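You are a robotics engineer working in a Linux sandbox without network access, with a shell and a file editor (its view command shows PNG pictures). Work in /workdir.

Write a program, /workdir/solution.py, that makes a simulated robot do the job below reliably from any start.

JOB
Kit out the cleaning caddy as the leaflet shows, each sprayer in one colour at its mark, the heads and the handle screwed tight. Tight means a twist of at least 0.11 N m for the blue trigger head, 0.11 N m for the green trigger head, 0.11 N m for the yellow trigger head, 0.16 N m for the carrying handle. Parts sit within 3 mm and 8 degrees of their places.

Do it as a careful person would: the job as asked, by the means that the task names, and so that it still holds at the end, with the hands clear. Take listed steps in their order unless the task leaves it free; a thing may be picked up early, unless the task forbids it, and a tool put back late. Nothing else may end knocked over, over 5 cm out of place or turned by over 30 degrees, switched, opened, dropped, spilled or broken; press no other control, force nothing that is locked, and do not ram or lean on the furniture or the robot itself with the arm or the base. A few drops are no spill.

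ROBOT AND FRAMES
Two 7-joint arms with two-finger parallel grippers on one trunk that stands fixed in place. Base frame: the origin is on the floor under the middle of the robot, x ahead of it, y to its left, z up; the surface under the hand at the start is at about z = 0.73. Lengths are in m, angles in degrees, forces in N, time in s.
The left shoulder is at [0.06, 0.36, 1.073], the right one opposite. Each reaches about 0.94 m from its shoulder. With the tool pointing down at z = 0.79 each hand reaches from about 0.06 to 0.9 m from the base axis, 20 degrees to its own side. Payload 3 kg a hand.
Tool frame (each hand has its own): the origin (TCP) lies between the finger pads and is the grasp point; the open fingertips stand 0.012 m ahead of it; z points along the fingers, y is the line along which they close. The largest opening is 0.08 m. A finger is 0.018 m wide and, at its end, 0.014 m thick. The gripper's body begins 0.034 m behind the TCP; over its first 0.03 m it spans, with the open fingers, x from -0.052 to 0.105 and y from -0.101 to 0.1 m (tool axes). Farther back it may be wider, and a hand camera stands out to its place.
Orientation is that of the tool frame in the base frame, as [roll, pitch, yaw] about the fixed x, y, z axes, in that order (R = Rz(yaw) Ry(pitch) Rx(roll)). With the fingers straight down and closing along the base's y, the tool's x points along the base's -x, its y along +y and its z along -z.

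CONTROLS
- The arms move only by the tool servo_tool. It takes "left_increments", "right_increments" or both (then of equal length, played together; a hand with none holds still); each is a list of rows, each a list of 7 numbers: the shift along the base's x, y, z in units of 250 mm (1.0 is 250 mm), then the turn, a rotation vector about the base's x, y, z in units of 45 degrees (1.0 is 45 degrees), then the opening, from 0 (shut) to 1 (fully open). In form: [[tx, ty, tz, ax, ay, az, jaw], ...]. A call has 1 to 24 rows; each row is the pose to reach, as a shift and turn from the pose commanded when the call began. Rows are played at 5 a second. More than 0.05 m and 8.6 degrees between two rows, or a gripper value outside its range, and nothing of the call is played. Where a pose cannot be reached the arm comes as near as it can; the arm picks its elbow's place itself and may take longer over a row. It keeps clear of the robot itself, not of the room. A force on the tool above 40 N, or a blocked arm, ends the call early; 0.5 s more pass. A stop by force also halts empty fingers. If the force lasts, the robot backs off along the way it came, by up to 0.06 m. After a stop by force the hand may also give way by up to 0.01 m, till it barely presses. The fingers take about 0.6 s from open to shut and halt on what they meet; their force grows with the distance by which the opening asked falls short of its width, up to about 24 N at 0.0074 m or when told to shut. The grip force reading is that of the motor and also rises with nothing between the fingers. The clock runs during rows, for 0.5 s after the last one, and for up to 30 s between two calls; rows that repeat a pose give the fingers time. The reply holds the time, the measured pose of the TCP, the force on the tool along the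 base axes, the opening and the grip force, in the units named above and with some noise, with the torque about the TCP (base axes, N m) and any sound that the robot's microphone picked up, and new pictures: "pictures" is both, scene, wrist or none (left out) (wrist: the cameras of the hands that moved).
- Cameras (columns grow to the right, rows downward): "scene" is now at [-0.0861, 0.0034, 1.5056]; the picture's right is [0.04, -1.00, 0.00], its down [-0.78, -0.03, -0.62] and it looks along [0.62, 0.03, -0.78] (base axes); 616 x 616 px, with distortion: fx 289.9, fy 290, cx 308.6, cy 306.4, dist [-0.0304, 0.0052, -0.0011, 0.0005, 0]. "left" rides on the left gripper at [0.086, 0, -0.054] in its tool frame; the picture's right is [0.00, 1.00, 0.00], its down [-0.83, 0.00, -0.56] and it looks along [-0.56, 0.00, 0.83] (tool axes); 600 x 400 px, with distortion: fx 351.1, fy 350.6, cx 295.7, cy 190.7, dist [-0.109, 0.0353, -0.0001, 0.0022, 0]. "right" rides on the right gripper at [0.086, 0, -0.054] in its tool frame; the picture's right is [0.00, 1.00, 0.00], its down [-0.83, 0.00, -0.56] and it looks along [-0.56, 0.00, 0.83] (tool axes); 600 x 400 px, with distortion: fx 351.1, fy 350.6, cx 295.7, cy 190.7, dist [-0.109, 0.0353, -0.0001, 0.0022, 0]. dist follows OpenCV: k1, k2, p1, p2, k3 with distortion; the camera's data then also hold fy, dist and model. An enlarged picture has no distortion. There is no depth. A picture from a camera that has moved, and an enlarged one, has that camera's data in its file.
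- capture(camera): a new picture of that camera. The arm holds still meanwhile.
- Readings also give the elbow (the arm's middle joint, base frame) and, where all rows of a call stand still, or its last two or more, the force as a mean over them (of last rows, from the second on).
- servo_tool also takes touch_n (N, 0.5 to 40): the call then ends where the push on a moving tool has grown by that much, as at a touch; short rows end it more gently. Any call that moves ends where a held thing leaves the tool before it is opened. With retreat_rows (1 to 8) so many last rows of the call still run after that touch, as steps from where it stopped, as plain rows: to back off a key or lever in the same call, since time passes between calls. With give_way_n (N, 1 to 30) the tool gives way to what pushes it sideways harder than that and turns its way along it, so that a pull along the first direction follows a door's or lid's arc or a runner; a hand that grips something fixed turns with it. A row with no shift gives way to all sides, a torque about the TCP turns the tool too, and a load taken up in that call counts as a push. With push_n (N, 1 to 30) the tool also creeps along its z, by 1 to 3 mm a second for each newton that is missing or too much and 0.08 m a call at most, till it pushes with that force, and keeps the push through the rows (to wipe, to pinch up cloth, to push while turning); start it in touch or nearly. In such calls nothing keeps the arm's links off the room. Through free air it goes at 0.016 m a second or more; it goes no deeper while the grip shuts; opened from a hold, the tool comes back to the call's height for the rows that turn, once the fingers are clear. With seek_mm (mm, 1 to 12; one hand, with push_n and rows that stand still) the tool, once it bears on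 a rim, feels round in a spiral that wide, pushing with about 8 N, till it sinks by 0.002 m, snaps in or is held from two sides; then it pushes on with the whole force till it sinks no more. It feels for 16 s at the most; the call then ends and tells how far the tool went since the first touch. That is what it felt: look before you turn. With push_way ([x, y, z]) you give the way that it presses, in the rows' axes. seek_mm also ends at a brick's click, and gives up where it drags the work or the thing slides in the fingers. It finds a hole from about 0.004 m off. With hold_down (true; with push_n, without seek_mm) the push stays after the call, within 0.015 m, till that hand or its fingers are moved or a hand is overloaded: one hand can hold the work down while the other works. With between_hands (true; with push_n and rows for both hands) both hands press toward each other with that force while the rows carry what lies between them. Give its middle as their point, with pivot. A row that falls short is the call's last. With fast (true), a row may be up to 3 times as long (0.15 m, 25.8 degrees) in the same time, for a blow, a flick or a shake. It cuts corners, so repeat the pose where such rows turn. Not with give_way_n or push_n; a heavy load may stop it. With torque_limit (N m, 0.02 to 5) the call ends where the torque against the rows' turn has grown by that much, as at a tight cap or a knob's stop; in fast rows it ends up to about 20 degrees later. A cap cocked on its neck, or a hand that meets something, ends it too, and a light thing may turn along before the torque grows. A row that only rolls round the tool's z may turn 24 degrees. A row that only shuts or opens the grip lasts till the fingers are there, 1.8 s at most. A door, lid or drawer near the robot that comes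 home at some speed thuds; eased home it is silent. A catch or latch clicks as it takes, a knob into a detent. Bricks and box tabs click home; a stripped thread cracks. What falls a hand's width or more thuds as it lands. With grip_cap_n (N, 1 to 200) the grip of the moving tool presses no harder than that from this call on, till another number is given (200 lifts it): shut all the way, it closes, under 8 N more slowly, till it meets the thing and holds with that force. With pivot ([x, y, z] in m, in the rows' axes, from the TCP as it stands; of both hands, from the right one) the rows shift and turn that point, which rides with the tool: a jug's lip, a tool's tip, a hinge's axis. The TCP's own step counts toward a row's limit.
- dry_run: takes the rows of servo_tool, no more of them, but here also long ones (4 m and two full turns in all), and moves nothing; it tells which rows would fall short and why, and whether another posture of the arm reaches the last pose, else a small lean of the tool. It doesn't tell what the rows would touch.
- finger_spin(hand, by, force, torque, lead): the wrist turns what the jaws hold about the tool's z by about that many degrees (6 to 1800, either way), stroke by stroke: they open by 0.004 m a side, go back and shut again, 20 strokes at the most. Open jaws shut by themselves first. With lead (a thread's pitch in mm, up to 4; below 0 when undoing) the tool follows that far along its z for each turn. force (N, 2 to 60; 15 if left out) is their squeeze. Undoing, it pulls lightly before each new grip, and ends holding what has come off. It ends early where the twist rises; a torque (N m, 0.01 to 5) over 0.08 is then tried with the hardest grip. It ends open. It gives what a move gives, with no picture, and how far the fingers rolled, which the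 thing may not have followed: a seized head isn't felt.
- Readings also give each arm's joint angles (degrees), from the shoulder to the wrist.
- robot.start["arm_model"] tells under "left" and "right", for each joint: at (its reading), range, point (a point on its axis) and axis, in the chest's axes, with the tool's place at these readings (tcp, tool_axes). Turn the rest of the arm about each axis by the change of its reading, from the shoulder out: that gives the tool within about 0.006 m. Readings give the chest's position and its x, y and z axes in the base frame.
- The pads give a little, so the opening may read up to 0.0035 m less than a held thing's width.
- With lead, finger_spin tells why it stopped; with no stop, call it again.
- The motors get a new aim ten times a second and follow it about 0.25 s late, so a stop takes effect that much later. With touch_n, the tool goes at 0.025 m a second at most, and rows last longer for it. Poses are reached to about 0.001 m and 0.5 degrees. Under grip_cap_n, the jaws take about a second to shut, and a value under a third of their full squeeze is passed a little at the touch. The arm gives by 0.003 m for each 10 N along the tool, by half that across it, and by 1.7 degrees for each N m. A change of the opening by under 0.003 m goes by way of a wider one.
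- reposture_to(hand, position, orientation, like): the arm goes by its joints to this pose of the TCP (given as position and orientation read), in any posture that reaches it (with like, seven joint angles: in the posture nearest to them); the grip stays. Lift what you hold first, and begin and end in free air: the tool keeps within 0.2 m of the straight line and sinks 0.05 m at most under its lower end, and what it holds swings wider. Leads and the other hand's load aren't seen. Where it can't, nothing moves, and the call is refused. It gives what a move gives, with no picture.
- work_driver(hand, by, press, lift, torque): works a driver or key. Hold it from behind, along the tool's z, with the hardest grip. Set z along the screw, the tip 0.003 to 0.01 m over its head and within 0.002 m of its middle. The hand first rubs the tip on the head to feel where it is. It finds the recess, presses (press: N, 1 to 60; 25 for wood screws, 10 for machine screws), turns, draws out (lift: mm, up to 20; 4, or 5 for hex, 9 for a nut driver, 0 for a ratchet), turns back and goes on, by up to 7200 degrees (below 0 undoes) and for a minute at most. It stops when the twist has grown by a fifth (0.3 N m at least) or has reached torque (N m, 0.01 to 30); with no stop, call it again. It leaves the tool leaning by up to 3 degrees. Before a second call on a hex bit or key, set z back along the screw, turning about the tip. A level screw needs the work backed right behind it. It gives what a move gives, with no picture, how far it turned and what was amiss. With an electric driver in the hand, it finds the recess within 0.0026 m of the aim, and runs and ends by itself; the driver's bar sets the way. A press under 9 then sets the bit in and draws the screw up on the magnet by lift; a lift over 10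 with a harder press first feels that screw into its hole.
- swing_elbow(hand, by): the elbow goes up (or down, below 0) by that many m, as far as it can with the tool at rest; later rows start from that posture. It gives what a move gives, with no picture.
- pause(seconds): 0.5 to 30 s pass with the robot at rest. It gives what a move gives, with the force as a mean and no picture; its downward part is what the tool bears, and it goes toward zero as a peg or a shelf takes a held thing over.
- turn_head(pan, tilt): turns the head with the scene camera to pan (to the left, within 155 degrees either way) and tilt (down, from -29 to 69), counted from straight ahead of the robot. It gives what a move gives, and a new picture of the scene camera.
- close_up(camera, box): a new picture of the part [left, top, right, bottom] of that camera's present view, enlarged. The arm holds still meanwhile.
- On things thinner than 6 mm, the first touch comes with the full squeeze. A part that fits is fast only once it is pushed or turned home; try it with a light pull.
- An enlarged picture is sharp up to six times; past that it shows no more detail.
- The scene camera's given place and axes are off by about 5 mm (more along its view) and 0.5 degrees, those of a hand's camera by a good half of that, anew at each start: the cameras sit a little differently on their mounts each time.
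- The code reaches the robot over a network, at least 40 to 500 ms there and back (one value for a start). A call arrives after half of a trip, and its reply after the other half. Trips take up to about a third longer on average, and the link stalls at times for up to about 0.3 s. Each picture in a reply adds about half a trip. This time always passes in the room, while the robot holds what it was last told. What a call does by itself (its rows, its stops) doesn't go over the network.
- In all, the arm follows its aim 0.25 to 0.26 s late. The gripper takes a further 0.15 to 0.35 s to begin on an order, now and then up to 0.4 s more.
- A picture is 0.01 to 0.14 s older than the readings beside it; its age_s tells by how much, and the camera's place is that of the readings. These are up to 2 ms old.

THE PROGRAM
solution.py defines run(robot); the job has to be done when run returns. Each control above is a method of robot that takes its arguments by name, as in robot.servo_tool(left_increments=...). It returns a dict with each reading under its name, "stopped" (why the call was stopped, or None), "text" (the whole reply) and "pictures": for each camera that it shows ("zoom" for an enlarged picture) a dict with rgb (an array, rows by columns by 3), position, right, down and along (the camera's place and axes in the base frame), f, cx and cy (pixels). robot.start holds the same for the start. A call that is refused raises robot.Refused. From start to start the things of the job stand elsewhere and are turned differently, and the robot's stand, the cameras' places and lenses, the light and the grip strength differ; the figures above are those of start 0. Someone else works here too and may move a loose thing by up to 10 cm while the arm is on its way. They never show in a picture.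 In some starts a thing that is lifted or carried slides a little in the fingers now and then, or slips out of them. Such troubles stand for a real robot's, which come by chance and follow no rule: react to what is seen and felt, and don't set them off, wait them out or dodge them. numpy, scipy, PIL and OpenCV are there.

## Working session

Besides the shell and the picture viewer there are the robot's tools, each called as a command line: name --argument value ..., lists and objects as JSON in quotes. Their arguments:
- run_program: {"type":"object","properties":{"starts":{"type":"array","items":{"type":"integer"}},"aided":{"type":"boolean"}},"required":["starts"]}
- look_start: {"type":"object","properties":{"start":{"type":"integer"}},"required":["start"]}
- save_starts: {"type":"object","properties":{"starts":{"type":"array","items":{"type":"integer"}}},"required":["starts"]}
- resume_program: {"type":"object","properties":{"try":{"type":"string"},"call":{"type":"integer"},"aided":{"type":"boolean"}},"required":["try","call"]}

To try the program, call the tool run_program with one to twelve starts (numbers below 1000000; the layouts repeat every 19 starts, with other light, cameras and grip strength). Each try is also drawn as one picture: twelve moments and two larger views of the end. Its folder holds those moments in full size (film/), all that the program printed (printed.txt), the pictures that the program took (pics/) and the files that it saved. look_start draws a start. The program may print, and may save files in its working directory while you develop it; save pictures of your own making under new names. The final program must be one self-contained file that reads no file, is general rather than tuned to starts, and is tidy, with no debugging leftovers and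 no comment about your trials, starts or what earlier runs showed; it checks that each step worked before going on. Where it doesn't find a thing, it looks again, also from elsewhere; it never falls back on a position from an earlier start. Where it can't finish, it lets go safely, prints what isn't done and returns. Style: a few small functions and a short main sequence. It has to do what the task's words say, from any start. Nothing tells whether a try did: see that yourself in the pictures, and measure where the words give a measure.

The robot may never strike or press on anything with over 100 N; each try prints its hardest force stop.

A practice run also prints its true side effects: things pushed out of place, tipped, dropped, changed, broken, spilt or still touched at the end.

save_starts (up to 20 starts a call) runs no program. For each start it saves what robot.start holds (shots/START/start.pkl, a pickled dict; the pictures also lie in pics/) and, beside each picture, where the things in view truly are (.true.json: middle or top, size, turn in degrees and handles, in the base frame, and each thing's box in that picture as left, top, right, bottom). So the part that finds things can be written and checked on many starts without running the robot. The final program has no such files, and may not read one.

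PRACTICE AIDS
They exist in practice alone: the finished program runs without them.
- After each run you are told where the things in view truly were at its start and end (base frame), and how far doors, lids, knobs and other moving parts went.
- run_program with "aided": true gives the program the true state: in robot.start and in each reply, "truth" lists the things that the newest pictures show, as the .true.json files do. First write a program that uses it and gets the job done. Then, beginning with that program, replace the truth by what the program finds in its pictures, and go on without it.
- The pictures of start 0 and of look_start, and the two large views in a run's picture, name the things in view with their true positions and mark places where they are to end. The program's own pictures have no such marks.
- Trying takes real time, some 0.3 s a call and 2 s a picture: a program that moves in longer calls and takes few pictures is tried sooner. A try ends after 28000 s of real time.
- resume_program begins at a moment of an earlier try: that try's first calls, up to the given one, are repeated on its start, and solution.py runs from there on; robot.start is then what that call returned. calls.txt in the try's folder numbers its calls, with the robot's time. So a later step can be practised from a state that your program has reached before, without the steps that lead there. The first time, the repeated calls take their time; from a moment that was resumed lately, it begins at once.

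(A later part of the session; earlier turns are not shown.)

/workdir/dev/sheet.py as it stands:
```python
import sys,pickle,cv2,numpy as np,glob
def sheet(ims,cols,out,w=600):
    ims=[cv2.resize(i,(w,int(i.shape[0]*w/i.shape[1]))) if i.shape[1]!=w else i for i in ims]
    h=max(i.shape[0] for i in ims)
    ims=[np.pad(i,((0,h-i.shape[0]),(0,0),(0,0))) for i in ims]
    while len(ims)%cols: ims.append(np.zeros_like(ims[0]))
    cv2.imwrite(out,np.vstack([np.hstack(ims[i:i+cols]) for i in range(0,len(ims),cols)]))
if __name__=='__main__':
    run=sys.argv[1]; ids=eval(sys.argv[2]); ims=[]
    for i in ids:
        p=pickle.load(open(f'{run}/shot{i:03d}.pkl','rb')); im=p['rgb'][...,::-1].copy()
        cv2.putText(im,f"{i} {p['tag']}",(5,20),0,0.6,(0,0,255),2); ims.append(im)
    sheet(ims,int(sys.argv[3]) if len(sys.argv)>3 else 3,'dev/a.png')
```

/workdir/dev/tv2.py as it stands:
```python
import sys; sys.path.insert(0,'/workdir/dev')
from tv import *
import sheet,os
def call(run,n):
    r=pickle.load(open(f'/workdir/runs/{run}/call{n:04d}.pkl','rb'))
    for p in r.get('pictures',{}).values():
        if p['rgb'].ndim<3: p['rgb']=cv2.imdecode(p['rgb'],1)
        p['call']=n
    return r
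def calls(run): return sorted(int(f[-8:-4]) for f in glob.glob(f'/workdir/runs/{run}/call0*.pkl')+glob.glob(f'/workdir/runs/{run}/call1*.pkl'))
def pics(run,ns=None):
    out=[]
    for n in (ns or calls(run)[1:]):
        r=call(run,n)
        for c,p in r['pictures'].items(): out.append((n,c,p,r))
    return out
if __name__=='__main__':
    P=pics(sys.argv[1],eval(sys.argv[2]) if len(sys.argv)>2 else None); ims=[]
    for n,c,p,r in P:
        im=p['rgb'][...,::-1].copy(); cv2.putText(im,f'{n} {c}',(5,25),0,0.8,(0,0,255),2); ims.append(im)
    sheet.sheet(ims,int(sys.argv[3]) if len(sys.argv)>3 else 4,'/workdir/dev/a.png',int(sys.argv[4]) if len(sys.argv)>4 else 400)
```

run_program --starts '[340,341,342,343,344,345]' --aided true

```text
start 340: the program ran to its end; ended at 980 s after 277 calls; force stops 0; side effects: none; picture: runs/029_start340/film.png
truly, at the start (base frame, m): cleaning caddy middle [0.445, -0.054, 0.751], turned 108.0 degrees; blue-banded bottle middle [0.337, 0.396, 0.782], turned -116.0 degrees; blue neck ring middle [0.457, 0.245, 0.734], turned 136.0 degrees; dip tube middle [0.583, 0.289, 0.797], turned -88.0 degrees; green-banded bottle middle [0.674, 0.175, 0.782], turned -153.0 degrees; green neck ring middle [0.355, 0.244, 0.734], turned -86.0 degrees; dip tube middle [0.584, 0.239, 0.797], turned -88.0 degrees; yellow-banded bottle middle [0.636, 0.057, 0.782], turned -41.0 degrees; yellow neck ring middle [0.342, 0.171, 0.734], turned -69.0 degrees; dip tube middle [0.586, 0.189, 0.797], turned -88.0 degrees; pumice block middle [0.623, -0.323, 0.748], turned 27.0 degrees; round scrubbing brush middle [0.531, -0.287, 0.76], turned -41.0 degrees; small orange funnel middle [0.708, -0.421, 0.759], turned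 -46.0 degrees; blue trigger head middle [0.412, -0.373, 0.756], turned -14.0 degrees; green trigger head middle [0.348, -0.457, 0.756], turned -153.0 degrees; yellow trigger head middle [0.423, -0.297, 0.756], turned -158.0 degrees
truly, at the end (base frame, m): cleaning caddy middle [0.446, -0.056, 0.751], turned 108.0 degrees; blue-banded bottle middle [0.439, -0.163, 0.79], turned -75.0 degrees; blue neck ring middle [0.44, -0.163, 0.82], turned 135.0 degrees; dip tube middle [0.377, 0.027, 0.803], turned -92.0 degrees; green-banded bottle middle [0.408, -0.068, 0.79], turned -165.0 degrees; green neck ring middle [0.408, -0.068, 0.82], turned -85.0 degrees; yellow-banded bottle middle [0.377, 0.027, 0.79], turned -75.0 degrees; yellow neck ring middle [0.377, 0.028, 0.82], turned -67.0 degrees; pumice block middle [0.515, -0.138, 0.756], turned 108.0 degrees; round scrubbing brush middle [0.45, 0.061, 0.768], turned 35.0 degrees; small orange funnel middle [0.476, 0.006, 0.789], turned 94.0 degrees; blue trigger head middle [0.442, -0.171, 0.854], turned 109.0 degrees; green trigger head middle [0.411, -0.076, 0.854], turned 106.0 degrees; yellow trigger head middle [0.38, 0.019, 0.854], turned 106.0 degrees; carrying handle middle [0.47, -0.048, 0.838], turned -71.0 degrees; tube rack middle [0.584, 0.239, 0.783], turned -88.0 degrees
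Setback: the blue bottle is gone from its place.
Setback: test drop.
Setback: test drop.
Setback: test drop.

start 341: the program ran to its end; ended at 1243 s after 370 calls; force stops 0; side effects: none; picture: runs/029_start341/film.png
truly, at the start (base frame, m): cleaning caddy middle [0.439, -0.086, 0.751], turned -85.0 degrees; blue-banded bottle middle [0.614, 0.002, 0.782], turned 65.0 degrees; blue neck ring middle [0.392, 0.229, 0.734], turned -75.0 degrees; dip tube middle [0.496, 0.287, 0.797], turned -74.0 degrees; green-banded bottle middle [0.343, 0.167, 0.782], turned 83.0 degrees; green neck ring middle [0.303, 0.265, 0.734], turned -155.0 degrees; dip tube middle [0.51, 0.239, 0.797], turned -74.0 degrees; yellow-banded bottle middle [0.286, -0.084, 0.782], turned 161.0 degrees; yellow neck ring middle [0.294, 0.044, 0.734], turned 128.0 degrees; dip tube middle [0.523, 0.191, 0.797], turned -74.0 degrees; pumice block middle [0.437, -0.402, 0.748], turned -119.0 degrees; round scrubbing brush middle [0.657, -0.481, 0.76], turned 31.0 degrees; small orange funnel middle [0.528, -0.426, 0.759], turned 18.0 degrees; blue trigger head middle [0.276, -0.299, 0.756], turned 10.0 degrees; green trigger head middle [0.359, -0.396, 0.756], turned 94.0 degrees; yellow trigger head middle [0.447, -0.316, 0.756], turned 152.0 degrees
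truly, at the end (base frame, m): cleaning caddy middle [0.44, -0.086, 0.751], turned -85.0 degrees; blue-banded bottle middle [0.471, 0.017, 0.79], turned 92.0 degrees; blue neck ring middle [0.471, 0.017, 0.82], turned -74.0 degrees; dip tube middle [0.489, -0.182, 0.803], turned -72.0 degrees; green-banded bottle middle [0.48, -0.082, 0.79], turned 2.0 degrees; green neck ring middle [0.48, -0.082, 0.82], turned -156.0 degrees; dip tube middle [0.48, -0.082, 0.803], turned -72.0 degrees; yellow-banded bottle middle [0.488, -0.182, 0.79], turned -177.0 degrees; yellow neck ring middle [0.487, -0.182, 0.82], turned 129.0 degrees; pumice block middle [0.391, 0.012, 0.756], turned 95.0 degrees; round scrubbing brush middle [0.409, -0.198, 0.768], turned 21.0 degrees; small orange funnel middle [0.397, -0.139, 0.789], turned 143.0 degrees; blue trigger head middle [0.47, 0.026, 0.854], turned -85.0 degrees; green trigger head middle [0.479, -0.074, 0.854], turned -86.0 degrees; yellow trigger head middle [0.487, -0.173, 0.854], turned -84.0 degrees; carrying handle middle [0.415, -0.088, 0.838], turned 97.0 degrees
Setback: stopped in row 8 (left hand): the held thing left the tool; the commanded pose is now the measured one.
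Setback: test drop.
Setback: test drop.
Setback: the handle has moved.
Setback: the handle is gone from its place.
Setback: test drop.

start 342: the program ran to its end; ended at 910 s after 244 calls; force stops 0; side effects: none; picture: runs/029_start342/film.png
truly, at the start (base frame, m): cleaning caddy middle [0.585, -0.007, 0.751], turned -90.0 degrees; blue-banded bottle middle [0.698, 0.273, 0.782], turned -62.0 degrees; blue neck ring middle [0.463, 0.136, 0.734], turned 171.0 degrees; dip tube middle [0.558, 0.411, 0.797], turned -87.0 degrees; green-banded bottle middle [0.445, 0.044, 0.782], turned -3.0 degrees; green neck ring middle [0.433, 0.343, 0.734], turned 123.0 degrees; dip tube middle [0.561, 0.361, 0.797], turned -87.0 degrees; yellow-banded bottle middle [0.534, 0.205, 0.782], turned -99.0 degrees; yellow neck ring middle [0.375, 0.012, 0.734], turned 56.0 degrees; dip tube middle [0.563, 0.311, 0.797], turned -87.0 degrees; pumice block middle [0.596, -0.364, 0.748], turned 96.0 degrees; round scrubbing brush middle [0.727, -0.059, 0.76], turned 53.0 degrees; small orange funnel middle [0.44, -0.086, 0.759], turned -18.0 degrees; blue trigger head middle [0.441, -0.269, 0.756], turned -82.0 degrees; green trigger head middle [0.524, -0.42, 0.756], turned -71.0 degrees; yellow trigger head middle [0.528, -0.291, 0.756], turned -58.0 degrees
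truly, at the end (base frame, m): cleaning caddy middle [0.585, -0.007, 0.751], turned -90.0 degrees; blue-banded bottle middle [0.626, 0.093, 0.79], turned -3.0 degrees; blue neck ring middle [0.626, 0.093, 0.82], turned 166.0 degrees; dip tube middle [0.624, -0.107, 0.803], turned -105.0 degrees; green-banded bottle middle [0.626, -0.007, 0.79], turned 0.0 degrees; green neck ring middle [0.626, -0.007, 0.82], turned 137.0 degrees; yellow-banded bottle middle [0.624, -0.107, 0.79], turned -90.0 degrees; yellow neck ring middle [0.624, -0.108, 0.82], turned 56.0 degrees; pumice block middle [0.596, -0.364, 0.748], turned 96.0 degrees; round scrubbing brush middle [0.727, -0.059, 0.76], turned 53.0 degrees; small orange funnel middle [0.44, -0.086, 0.759], turned -18.0 degrees; blue trigger head middle [0.626, 0.102, 0.854], turned -91.0 degrees; green trigger head middle [0.625, 0.001, 0.854], turned -89.0 degrees; yellow trigger head middle [0.598, -0.041, 0.786], turned 154.0 degrees; carrying handle middle [0.626, -0.218, 0.807], turned -110.0 degrees; tube rack middle [0.561, 0.362, 0.783], turned -87.0 degrees
Setback: test drop.
Setback: test drop.
Stopped: the yellow trigger head is nowhere to be seen. Not done: yellow trigger head, handle, brush, pumice, funnel.

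start 343: the program ran to its end; ended at 1052 s after 316 calls; force stops 0; side effects: none; picture: runs/029_start343/film.png
truly, at the start (base frame, m): cleaning caddy middle [0.439, 0.038, 0.751], turned -6.0 degrees; blue-banded bottle middle [0.602, 0.206, 0.782], turned 107.0 degrees; blue neck ring middle [0.324, 0.37, 0.734], turned -81.0 degrees; dip tube middle [0.63, 0.467, 0.797], turned -118.0 degrees; green-banded bottle middle [0.395, 0.4, 0.782], turned 131.0 degrees; green neck ring middle [0.387, 0.193, 0.734], turned -138.0 degrees; dip tube middle [0.606, 0.423, 0.797], turned -118.0 degrees; yellow-banded bottle middle [0.398, 0.3, 0.782], turned 2.0 degrees; yellow neck ring middle [0.476, 0.174, 0.734], turned 62.0 degrees; dip tube middle [0.582, 0.379, 0.797], turned -118.0 degrees; pumice block middle [0.577, -0.155, 0.748], turned -90.0 degrees; round scrubbing brush middle [0.597, -0.276, 0.76], turned 79.0 degrees; small orange funnel middle [0.492, -0.312, 0.759], turned -177.0 degrees; blue trigger head middle [0.49, -0.134, 0.756], turned -29.0 degrees; green trigger head middle [0.343, -0.309, 0.756], turned -159.0 degrees; yellow trigger head middle [0.362, -0.118, 0.756], turned -165.0 degrees
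truly, at the end (base frame, m): cleaning caddy middle [0.438, 0.037, 0.751], turned -6.0 degrees; blue-banded bottle middle [0.343, 0.088, 0.79], turned 83.0 degrees; blue neck ring middle [0.342, 0.088, 0.82], turned -89.0 degrees; green-banded bottle middle [0.442, 0.077, 0.79], turned 81.0 degrees; green neck ring middle [0.442, 0.077, 0.82], turned -130.0 degrees; dip tube middle [0.442, 0.077, 0.803], turned -129.0 degrees; yellow-banded bottle middle [0.542, 0.066, 0.79], turned -9.0 degrees; yellow neck ring middle [0.542, 0.066, 0.82], turned 62.0 degrees; dip tube middle [0.342, 0.087, 0.803], turned -112.0 degrees; pumice block middle [0.334, 0.008, 0.756], turned -6.0 degrees; round scrubbing brush middle [0.542, -0.013, 0.768], turned 148.0 degrees; small orange funnel middle [0.483, -0.016, 0.789], turned -136.0 degrees; blue trigger head middle [0.334, 0.088, 0.854], turned -4.0 degrees; green trigger head middle [0.433, 0.078, 0.854], turned -7.0 degrees; yellow trigger head middle [0.533, 0.067, 0.854], turned -7.0 degrees; carrying handle middle [0.435, 0.012, 0.838], turned -5.0 degrees
Setback: test drop.
Setback: the green neck ring has moved.
Setback: test drop.
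Setback: test drop.
Setback: stopped in row 16 (left hand): the held thing left the tool; the commanded pose is now the measured one.

start 344: the program ran to its end; ended at 949 s after 283 calls; force stops 0; side effects: caddy brush on the floor; picture: runs/029_start344/film.png
truly, at the start (base frame, m): cleaning caddy middle [0.516, -0.039, 0.751], turned -100.0 degrees; blue-banded bottle middle [0.357, 0.102, 0.782], turned 84.0 degrees; blue neck ring middle [0.421, 0.345, 0.734], turned 96.0 degrees; dip tube middle [0.513, 0.284, 0.797], turned -91.0 degrees; green-banded bottle middle [0.681, 0.135, 0.782], turned 67.0 degrees; green neck ring middle [0.309, 0.348, 0.734], turned -97.0 degrees; dip tube middle [0.512, 0.234, 0.797], turned -91.0 degrees; yellow-banded bottle middle [0.361, 0.022, 0.782], turned -144.0 degrees; yellow neck ring middle [0.522, 0.405, 0.734], turned -144.0 degrees; dip tube middle [0.511, 0.184, 0.797], turned -91.0 degrees; pumice block middle [0.366, -0.275, 0.748], turned -47.0 degrees; round scrubbing brush middle [0.326, -0.162, 0.76], turned 108.0 degrees; small orange funnel middle [0.459, -0.425, 0.759], turned 83.0 degrees; blue trigger head middle [0.324, -0.375, 0.756], turned 143.0 degrees; green trigger head middle [0.338, -0.466, 0.756], turned 156.0 degrees; yellow trigger head middle [0.452, -0.276, 0.756], turned -25.0 degrees
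truly, at the end (base frame, m): cleaning caddy middle [0.516, -0.039, 0.751], turned -100.0 degrees; blue-banded bottle middle [0.572, 0.053, 0.79], turned 78.0 degrees; blue neck ring middle [0.572, 0.053, 0.82], turned 81.0 degrees; green-banded bottle middle [0.555, -0.046, 0.79], turned 78.0 degrees; green neck ring middle [0.555, -0.046, 0.82], turned -56.0 degrees; yellow-banded bottle middle [0.54, -0.144, 0.79], turned 171.0 degrees; yellow neck ring middle [0.539, -0.145, 0.82], turned -152.0 degrees; pumice block middle [0.366, -0.275, 0.748], turned -47.0 degrees; round scrubbing brush middle [0.927, 0.636, 0.023], turned 136.0 degrees; small orange funnel middle [0.459, -0.425, 0.759], turned 83.0 degrees; blue trigger head middle [0.573, 0.062, 0.854], turned -99.0 degrees; green trigger head middle [0.557, -0.037, 0.854], turned -99.0 degrees; yellow trigger head middle [0.54, -0.136, 0.854], turned -90.0 degrees; carrying handle middle [0.511, -0.114, 0.79], turned 156.0 degrees; tube rack middle [0.512, 0.234, 0.783], turned -91.0 degrees
Setback: test drop.
Setback: test drop.
Setback: stopped in row 18 (left hand): the held thing left the tool; the commanded pose is now the measured one.
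Stopped: the brush is nowhere to be seen. Not done: handle, brush, pumice, funnel.

start 345: the program ran to its end; ended at 603 s after 183 calls; force stops 0; side effects: caddy head blue on the floor; picture: runs/029_start345/film.png
truly, at the start (base frame, m): cleaning caddy middle [0.452, -0.004, 0.751], turned 97.0 degrees; blue-banded bottle middle [0.649, 0.155, 0.782], turned 58.0 degrees; blue neck ring middle [0.309, 0.353, 0.734], turned 146.0 degrees; dip tube middle [0.599, 0.368, 0.797], turned -93.0 degrees; green-banded bottle middle [0.686, 0.268, 0.782], turned 102.0 degrees; green neck ring middle [0.449, 0.502, 0.734], turned -132.0 degrees; dip tube middle [0.596, 0.318, 0.797], turned -93.0 degrees; yellow-banded bottle middle [0.386, 0.405, 0.782], turned -20.0 degrees; yellow neck ring middle [0.415, 0.286, 0.734], turned -7.0 degrees; dip tube middle [0.593, 0.268, 0.797], turned -93.0 degrees; pumice block middle [0.546, -0.394, 0.748], turned -50.0 degrees; round scrubbing brush middle [0.638, 0.035, 0.76], turned 87.0 degrees; small orange funnel middle [0.673, -0.392, 0.759], turned -92.0 degrees; blue trigger head middle [0.349, -0.254, 0.756], turned 103.0 degrees; green trigger head middle [0.407, -0.38, 0.756], turned 156.0 degrees; yellow trigger head middle [0.457, -0.244, 0.756], turned 40.0 degrees
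truly, at the end (base frame, m): cleaning caddy middle [0.452, -0.004, 0.751], turned 97.0 degrees; blue-banded bottle middle [0.424, -0.108, 0.79], turned 7.0 degrees; blue neck ring middle [0.424, -0.108, 0.82], turned 138.0 degrees; dip tube middle [0.401, 0.089, 0.803], turned -97.0 degrees; green-banded bottle middle [0.412, -0.009, 0.79], turned 97.0 degrees; green neck ring middle [0.412, -0.01, 0.82], turned -128.0 degrees; dip tube middle [0.412, -0.01, 0.803], turned -99.0 degrees; yellow-banded bottle middle [0.4, 0.09, 0.79], turned 8.0 degrees; yellow neck ring middle [0.4, 0.09, 0.82], turned -11.0 degrees; dip tube middle [0.423, -0.108, 0.803], turned 86.0 degrees; pumice block middle [0.546, -0.394, 0.748], turned -50.0 degrees; round scrubbing brush middle [0.638, 0.035, 0.76], turned 87.0 degrees; small orange funnel middle [0.673, -0.392, 0.759], turned -92.0 degrees; blue trigger head middle [0.106, -0.907, 0.026], turned -76.0 degrees; green trigger head middle [0.407, -0.38, 0.756], turned 156.0 degrees; yellow trigger head middle [0.457, -0.244, 0.756], turned 40.0 degrees
Setback: test drop.
Setback: the dip tube of the blue bottle could not be grasped.
Setback: the dip tube of the blue bottle could not be grasped.
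Setback: the dip tube of the blue bottle could not be grasped.
Setback: test drop.
Stopped: the blue trigger head is nowhere to be seen. Not done: blue trigger head, green trigger head, yellow trigger head, handle, brush, pumice, funnel.
```

```bash
cd /workdir; cat dev/lg.sh dev/tr.py; for r in 342 344 345; do echo == $r; W=170 dev/lg.sh 029_start$r 0 400 "HARNESS\|SETBACK\|identified\|tightened\| plan " | tail -12; done
```

```text
#!/bin/bash
# lg.sh run from to [grep]
awk -v a=$2 -v b=$3 '{n=substr($1,2)+0; if (substr($1,1,1)!="[" || (n>=a && n<=b)) print}' runs/$1/log.txt | sed -E 's/ +/ /g; s/\[ /[/g; s/ \]/]/g; s/ o \[[^]]*,([^],]*)\]/ y\1/; s/ q \([^)]*\)//; s/trigger //; s/neck //; s/dip tube of the ([a-z]*) bottle/\1 tube/; s/ tilt 0.0\/0 *$//; s/ 1 q / q/; s/ Tz -?0.0[0-4]//; s/\{.touch_n.: ([0-9.]+)\}/t\1/' | grep -E "${4:-.}" | cut -c1-${W:-170}
import sys,pickle,glob,numpy as np
run,name,a,b=sys.argv[1:5]; last=None
for n in range(int(a),int(b)):
    try: r=pickle.load(open(f'runs/{run}/call{n:04d}.pkl','rb'))
    except FileNotFoundError: break
    T=[(t['centre'],t['yaw'],t['tilt']) for t in (r.get('truth') or []) if name in t['name']]
    if T and T!=last: print(n,T); last=T
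== 342
== 344
== 345
```

View /workdir/runs/029_start344/film.png

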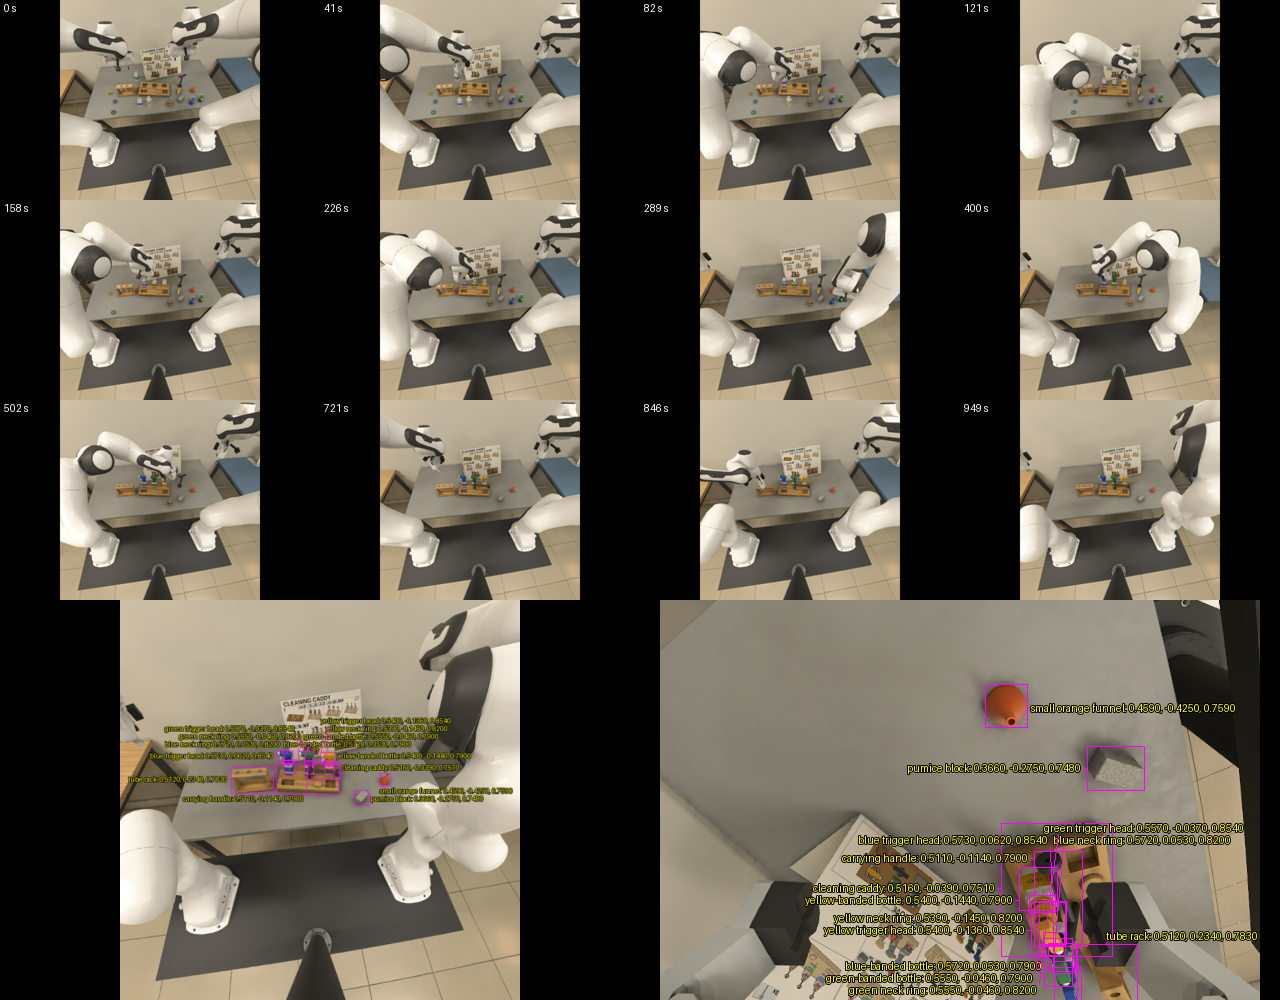

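```bash
cd /workdir; for r in 342 344 345; do echo == $r; W=170 dev/lg.sh 029_start$r 0 400 "HARNESS|SETBACK|identified|tightened| plan " | tail -12; done; python dev/tr.py 029_start344 "yellow trig" 0 300;  python dev/tr.py 029_start344 "brush" 0 300
```

```text
== 342
[86 312] plan green ring left 0.96 0.04 [0.43 0.34 0.74 -16.86 0.] [0.63 -0.01 0.83 -15.59 0.] 0.00 0.00 green bottle
[99 351] plan yellow ring left 1.13 0.04 [0.37 0.01 0.74 -30.02 0.] [0.62 -0.11 0.83 -29.78 0.] 0.00 0.00 yellow bottle
[107 373] plan blue tube left 0.13 0.01 [0.56 0.31 0.85 -42.12 0.] [0.63 0.09 0.86 -45.55 0.] 0.00 0.00 blue bottle
[115 399] plan green tube left 0.07 0.01 [0.56 0.36 0.85 -57.14 0.] [0.63 -0.01 0.86 -60.72 0.] 0.00 0.00 green bottle
[123 424] plan yellow tube left 0.25 0.01 [0.56 0.41 0.85 -57.08 0.] [0.62 -0.11 0.86 -44.22 0.] 0.00 0.00 yellow bottle
[131 451] plan blue head right 0.92 0.02 [0.44 -0.28 0.77 97.27 0.] [0.63 0.09 0.88 104.6 0.] 0.00 0.00 blue bottle
[151 518] tightened blue head 736.32 (0 0 0.13 0.21 0.33)
[153 521] plan green head right 0.12 0.02 [0.53 -0.43 0.77 108.7 0.] [0.63 -0.01 0.88 104.46 0.] 0.00 0.00 green bottle
[173 584] tightened green head 737.32 (0 0 0.12 0.21 0.39)
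[175 588] plan yellow head right 11.36 0.02 [0.53 -0.3 0.78 121.7 44.] [0.62 -0.11 0.88 105.71 44.] 0.00 0.00 yellow bottle
[178 598] HARNESS yellow head 17 22 [0.62 -0.09 0.95 105.71 34.]
[180 604] SETBACK test drop
== 344
[148 436] plan yellow head left 4.76 0.02 [0.46 -0.28 0.78 -26.01 -12.] [0.54 -0.14 0.88 -84.76 -12.] 0.00 0.00 yellow bottle
[175 514] tightened yellow head 736.75 (0 0 0.02 0.17 0.25)
[177 517] plan handle right 1.09 0.02 [0.54 -0.31 0.88 107.84 0.] [0.49 -0.04 0.91 78.46 0.] 0.00 0.00 caddy
[181 530] HARNESS handle 10 19 [0.52 -0.19 1.06 95.27 -0.09]
[183 535] SETBACK test drop
[189 554] identified handle 0.78 [504.28 -190.84 778.66] 81.90 None
[189 554] plan brush left 0.72 0.03 [0.33 -0.16 0.78 -57.31 0.] [0.72 0.2 0.78 -57.31 0.] 0.00 0.00 None
[193 587] HARNESS brush 13 27 [0.49 -0.01 0.97 -57.35 -0.04]
[195 594] SETBACK test drop
[201 612] identified brush 0.82 [516.43 13.66 759.78] 1.04 None
[201 612] plan brush left 5.68 0.03 [0.52 0.01 0.81 -188.46 24.] [0.72 0.2 0.78 -188.45 25.01] 1.04 0.00 None
[206 656] SETBACK stopped in row 18 (left hand): the held thing left the tool; the commanded pose is now the measured one
== 345
[100 329] plan blue tube right 10.23 0.02 [0.72 -0.21 0.75 -70.28 34.] [0.42 -0.11 0.85 86.42 -50.44] 84.44 0.00 blue bottle
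[103 344] SETBACK the blue tube could not be grasped
[110 366] identified blue tube 0.74 [686. -120.16 733.61] 84.54 None
[110 366] plan blue tube right 13.01 0.02 [0.72 -0.21 0.75 -70.59 24.] [0.43 -0.11 0.84 175.42 -60.54] 84.54 0.00 blue bottle
[113 380] SETBACK the blue tube could not be grasped
[120 401] identified blue tube 0.75 [686.5 -119.68 733.62] 84.42 None
[120 401] plan blue tube right 9.56 0.01 [0.72 -0.22 0.75 109.19 -24.] [0.42 -0.11 0.86 130.81 60.42] 84.42 0.00 blue bottle
[130 437] plan green tube left 0.74 0.01 [0.6 0.32 0.85 -63.16 0.] [0.41 -0.01 0.86 -68.47 0.] 0.00 0.00 green bottle
[139 464] plan yellow tube left 0.05 0.01 [0.6 0.37 0.85 -63.25 0.] [0.4 0.09 0.86 -67.07 0.] 0.00 0.00 yellow bottle
[147 488] plan blue head left 0.79 0.02 [0.35 -0.25 0.77 -77.46 0.] [0.42 -0.11 0.88 -67.91 0.] 0.00 0.00 blue bottle
[150 496] HARNESS blue head 7 13 [0.37 -0.21 0.95 -74.88 -0.1]
[152 500] SETBACK test drop
0 [([0.452, -0.276, 0.756], -25.0, 0)]
153 [([0.452, -0.276, 0.757], -25.0, 0)]
154 [([0.536, -0.126, 0.909], -85.0, 0)]
155 [([0.538, -0.135, 0.879], -84.0, 1)]
156 [([0.537, -0.135, 0.861], -84.0, 0)]
157 [([0.537, -0.134, 0.86], -84.0, 0)]
161 [([0.538, -0.134, 0.861], -84.0, 0)]
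162 [([0.538, -0.134, 0.86], -84.0, 0)]
163 [([0.546, -0.151, 0.859], 135.0, 0)]
164 [([0.545, -0.151, 0.859], 135.0, 0)]
165 [([0.532, -0.138, 0.858], -46.0, 0)]
166 [([0.533, -0.138, 0.858], -46.0, 0)]
167 [([0.545, -0.151, 0.856], 134.0, 0)]
168 [([0.544, -0.152, 0.857], 135.0, 1)]
169 [([0.533, -0.139, 0.855], -45.0, 0)]
170 [([0.532, -0.14, 0.855], -45.0, 1)]
171 [([0.533, -0.138, 0.855], -59.0, 1)]
172 [([0.538, -0.137, 0.855], -93.0, 1)]
173 [([0.539, -0.136, 0.855], -96.0, 1)]
174 [([0.539, -0.136, 0.855], -97.0, 1)]
175 [([0.539, -0.136, 0.855], -100.0, 1)]
176 [([0.54, -0.135, 0.854], -99.0, 0)]
182 [([0.54, -0.135, 0.855], -90.0, 0)]
183 [([0.54, -0.136, 0.854], -90.0, 0)]
0 [([0.326, -0.162, 0.76], 108.0, 0)]
193 [([0.326, -0.16, 0.76], 108.0, 0)]
194 [([0.517, 0.014, 0.79], 110.0, 0)]
205 [([0.517, 0.015, 0.79], 110.0, 0)]
206 [([0.848, 0.612, 0.76], -34.0, 155)]
207 [([0.928, 0.636, 0.023], 136.0, 94)]
208 [([0.927, 0.636, 0.023], 136.0, 94)]
```

```bash
cd /workdir; python dev/tr.py 029_start342 "yellow trig" 170 300; python dev/tr.py 029_start345 "blue trig" 140 300;  W=150 dev/lg.sh 029_start342 180 186 "fit|search" | tail -24; python dev/tv2.py 029_start342 "[181,182,183,184,185,186]" 3 420
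```

```text
170 [([0.528, -0.291, 0.756], -58.0, 0)]
178 [([0.528, -0.291, 0.757], -58.0, 0)]
179 [([0.598, -0.041, 0.786], 154.0, 180)]
140 [([0.349, -0.254, 0.756], 103.0, 0)]
150 [([0.35, -0.254, 0.757], 102.0, 0)]
151 [([0.288, -0.172, 0.758], 91.0, 143)]
152 [([0.147, -0.616, 0.047], -106.0, 103)]
153 [([0.105, -0.907, 0.027], -76.0, 177)]
154 [([0.106, -0.907, 0.026], -76.0, 180)]
[186 624] fit yellow head 4 q 0.40 d [0.1 -0.3 -1.1] ERR [-3.4 18.8 2.8] yaw 89.3 tilt 18.5/180 
[186 624] fit yellow head 4 q 0.45 d [-1.4 1.2 -0.8] ERR [2.6 14. -3.6] yaw 63.3 tilt 34.9/180 
[186 624] fit yellow head 4 q 0.42 d [-1.9 -1.5 -0.8] ERR [0.6 18.4 -3.5] yaw 64.0 tilt 165.1/180 
[186 624] fit yellow head 4 q 0.29 d [0.4 0.1 1.] ERR [-11.2 8.8 15.9] yaw 90.3 tilt 19.6/180 
[186 624] fit yellow head 4 q 0.38 d [-0.4 0.2 2.] ERR [1.9 18.8 -17.9] yaw 103.7 tilt 124.2/180 
[186 624] fit yellow head 4 q 0.41 d [0.6 -1. 2.] ERR [-2.5 19.5 0.5] yaw 95.5 tilt 22.7/180 
[186 624] fit yellow head 4 q 0.35 d [-0. -0.5 0.] ERR [-2.3 16.4 -1.4] yaw 80.4 tilt 5.0/180 
[186 624] fit yellow head 4 q 0.37 d [0.2 1.5 -0.5] ERR [6.2 6.4 7.3] yaw 41.5 tilt 4.4/180 
[186 624] fit yellow head 4 q 0.47 d [1.3 -1.3 1.3] ERR [1.2 5.8 -16.5] yaw 21.6 tilt 175.8/180 
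[186 624] fit yellow head 4 q 0.42 d [1.1 -3. -0.1] ERR [0. -0.1 -2.7] yaw 15.9 tilt 167.6/180 
[186 624] fit yellow head 4 q 0.37 d [0.4 -0.3 -2.1] ERR [-1.6 6.3 -0.3] yaw 21.1 tilt 151.8/180 
[186 624] fit yellow head 4 q 0.72 d [0.7 -0.7 0.9] ERR [0.4 -0. 1.2] yaw -0.3 tilt 179.4/180 
[186 624] fit yellow head 4 q 0.34 d [-0.1 -0.3 -0.5] ERR [3.3 0.8 23.7] yaw 4.3 tilt 174.4/180 
[186 624] fit yellow head 4 q 0.40 d [-1.4 1.4 -1.] ERR [3.1 5.3 -0.7] yaw 3.6 tilt 153.3/180 
[186 624] fit yellow head 4 q 0.35 d [-0.3 -0.8 -0.7] ERR [0.5 0.6 0.1] yaw 0.7 tilt 156.4/180 
[186 624] fit yellow head 4 q 0.50 d [1. -0.2 -0.6] ERR [1.8 5.8 1.8] yaw 33.1 tilt 176.2/180 
[186 624] fit yellow head 4 q 0.50 d [0. -0.6 3.4] ERR [0.1 0.7 -2.8] yaw -1.7 tilt 174.5/180 
[186 624] fit yellow head 4 q 0.73 d [-0. -2.4 -0.1] ERR [0.4 -0. 1.2] yaw -0.3 tilt 179.4/180 
[186 624] fit yellow head 4 q 0.72 d [-2.5 0.2 -0.6] ERR [0.5 -0.1 1.2] yaw -0.2 tilt 179.4/180 
[186 624] fit yellow head 4 q 0.73 d [0.4 -0.4 -0.3] ERR [0.4 -0. 1.2] yaw -0.3 tilt 179.4/180 
[186 624] fit yellow head 4 q 0.67 d [-2.6 2.6 -7.4] ERR [0.5 -0.1 1.7] yaw 0.1 tilt 179.1/180 
[186 624] fit yellow head 4 q 0.51 d [0.1 -0.2 0.2] ERR [1.4 1.7 1.8] yaw -0.3 tilt 171.4/180 
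[186 624] fit yellow head 4 q 0.49 d [1. 0.1 0.1] ERR [2. -0. -0.7] yaw -1.4 tilt 173.1/180 
[186 624] fit yellow head 4 q 0.49 d [-0.2 -0.3 -0.5] ERR [1.3 3.6 0.8] yaw 17.2 tilt 177.5/180 
```

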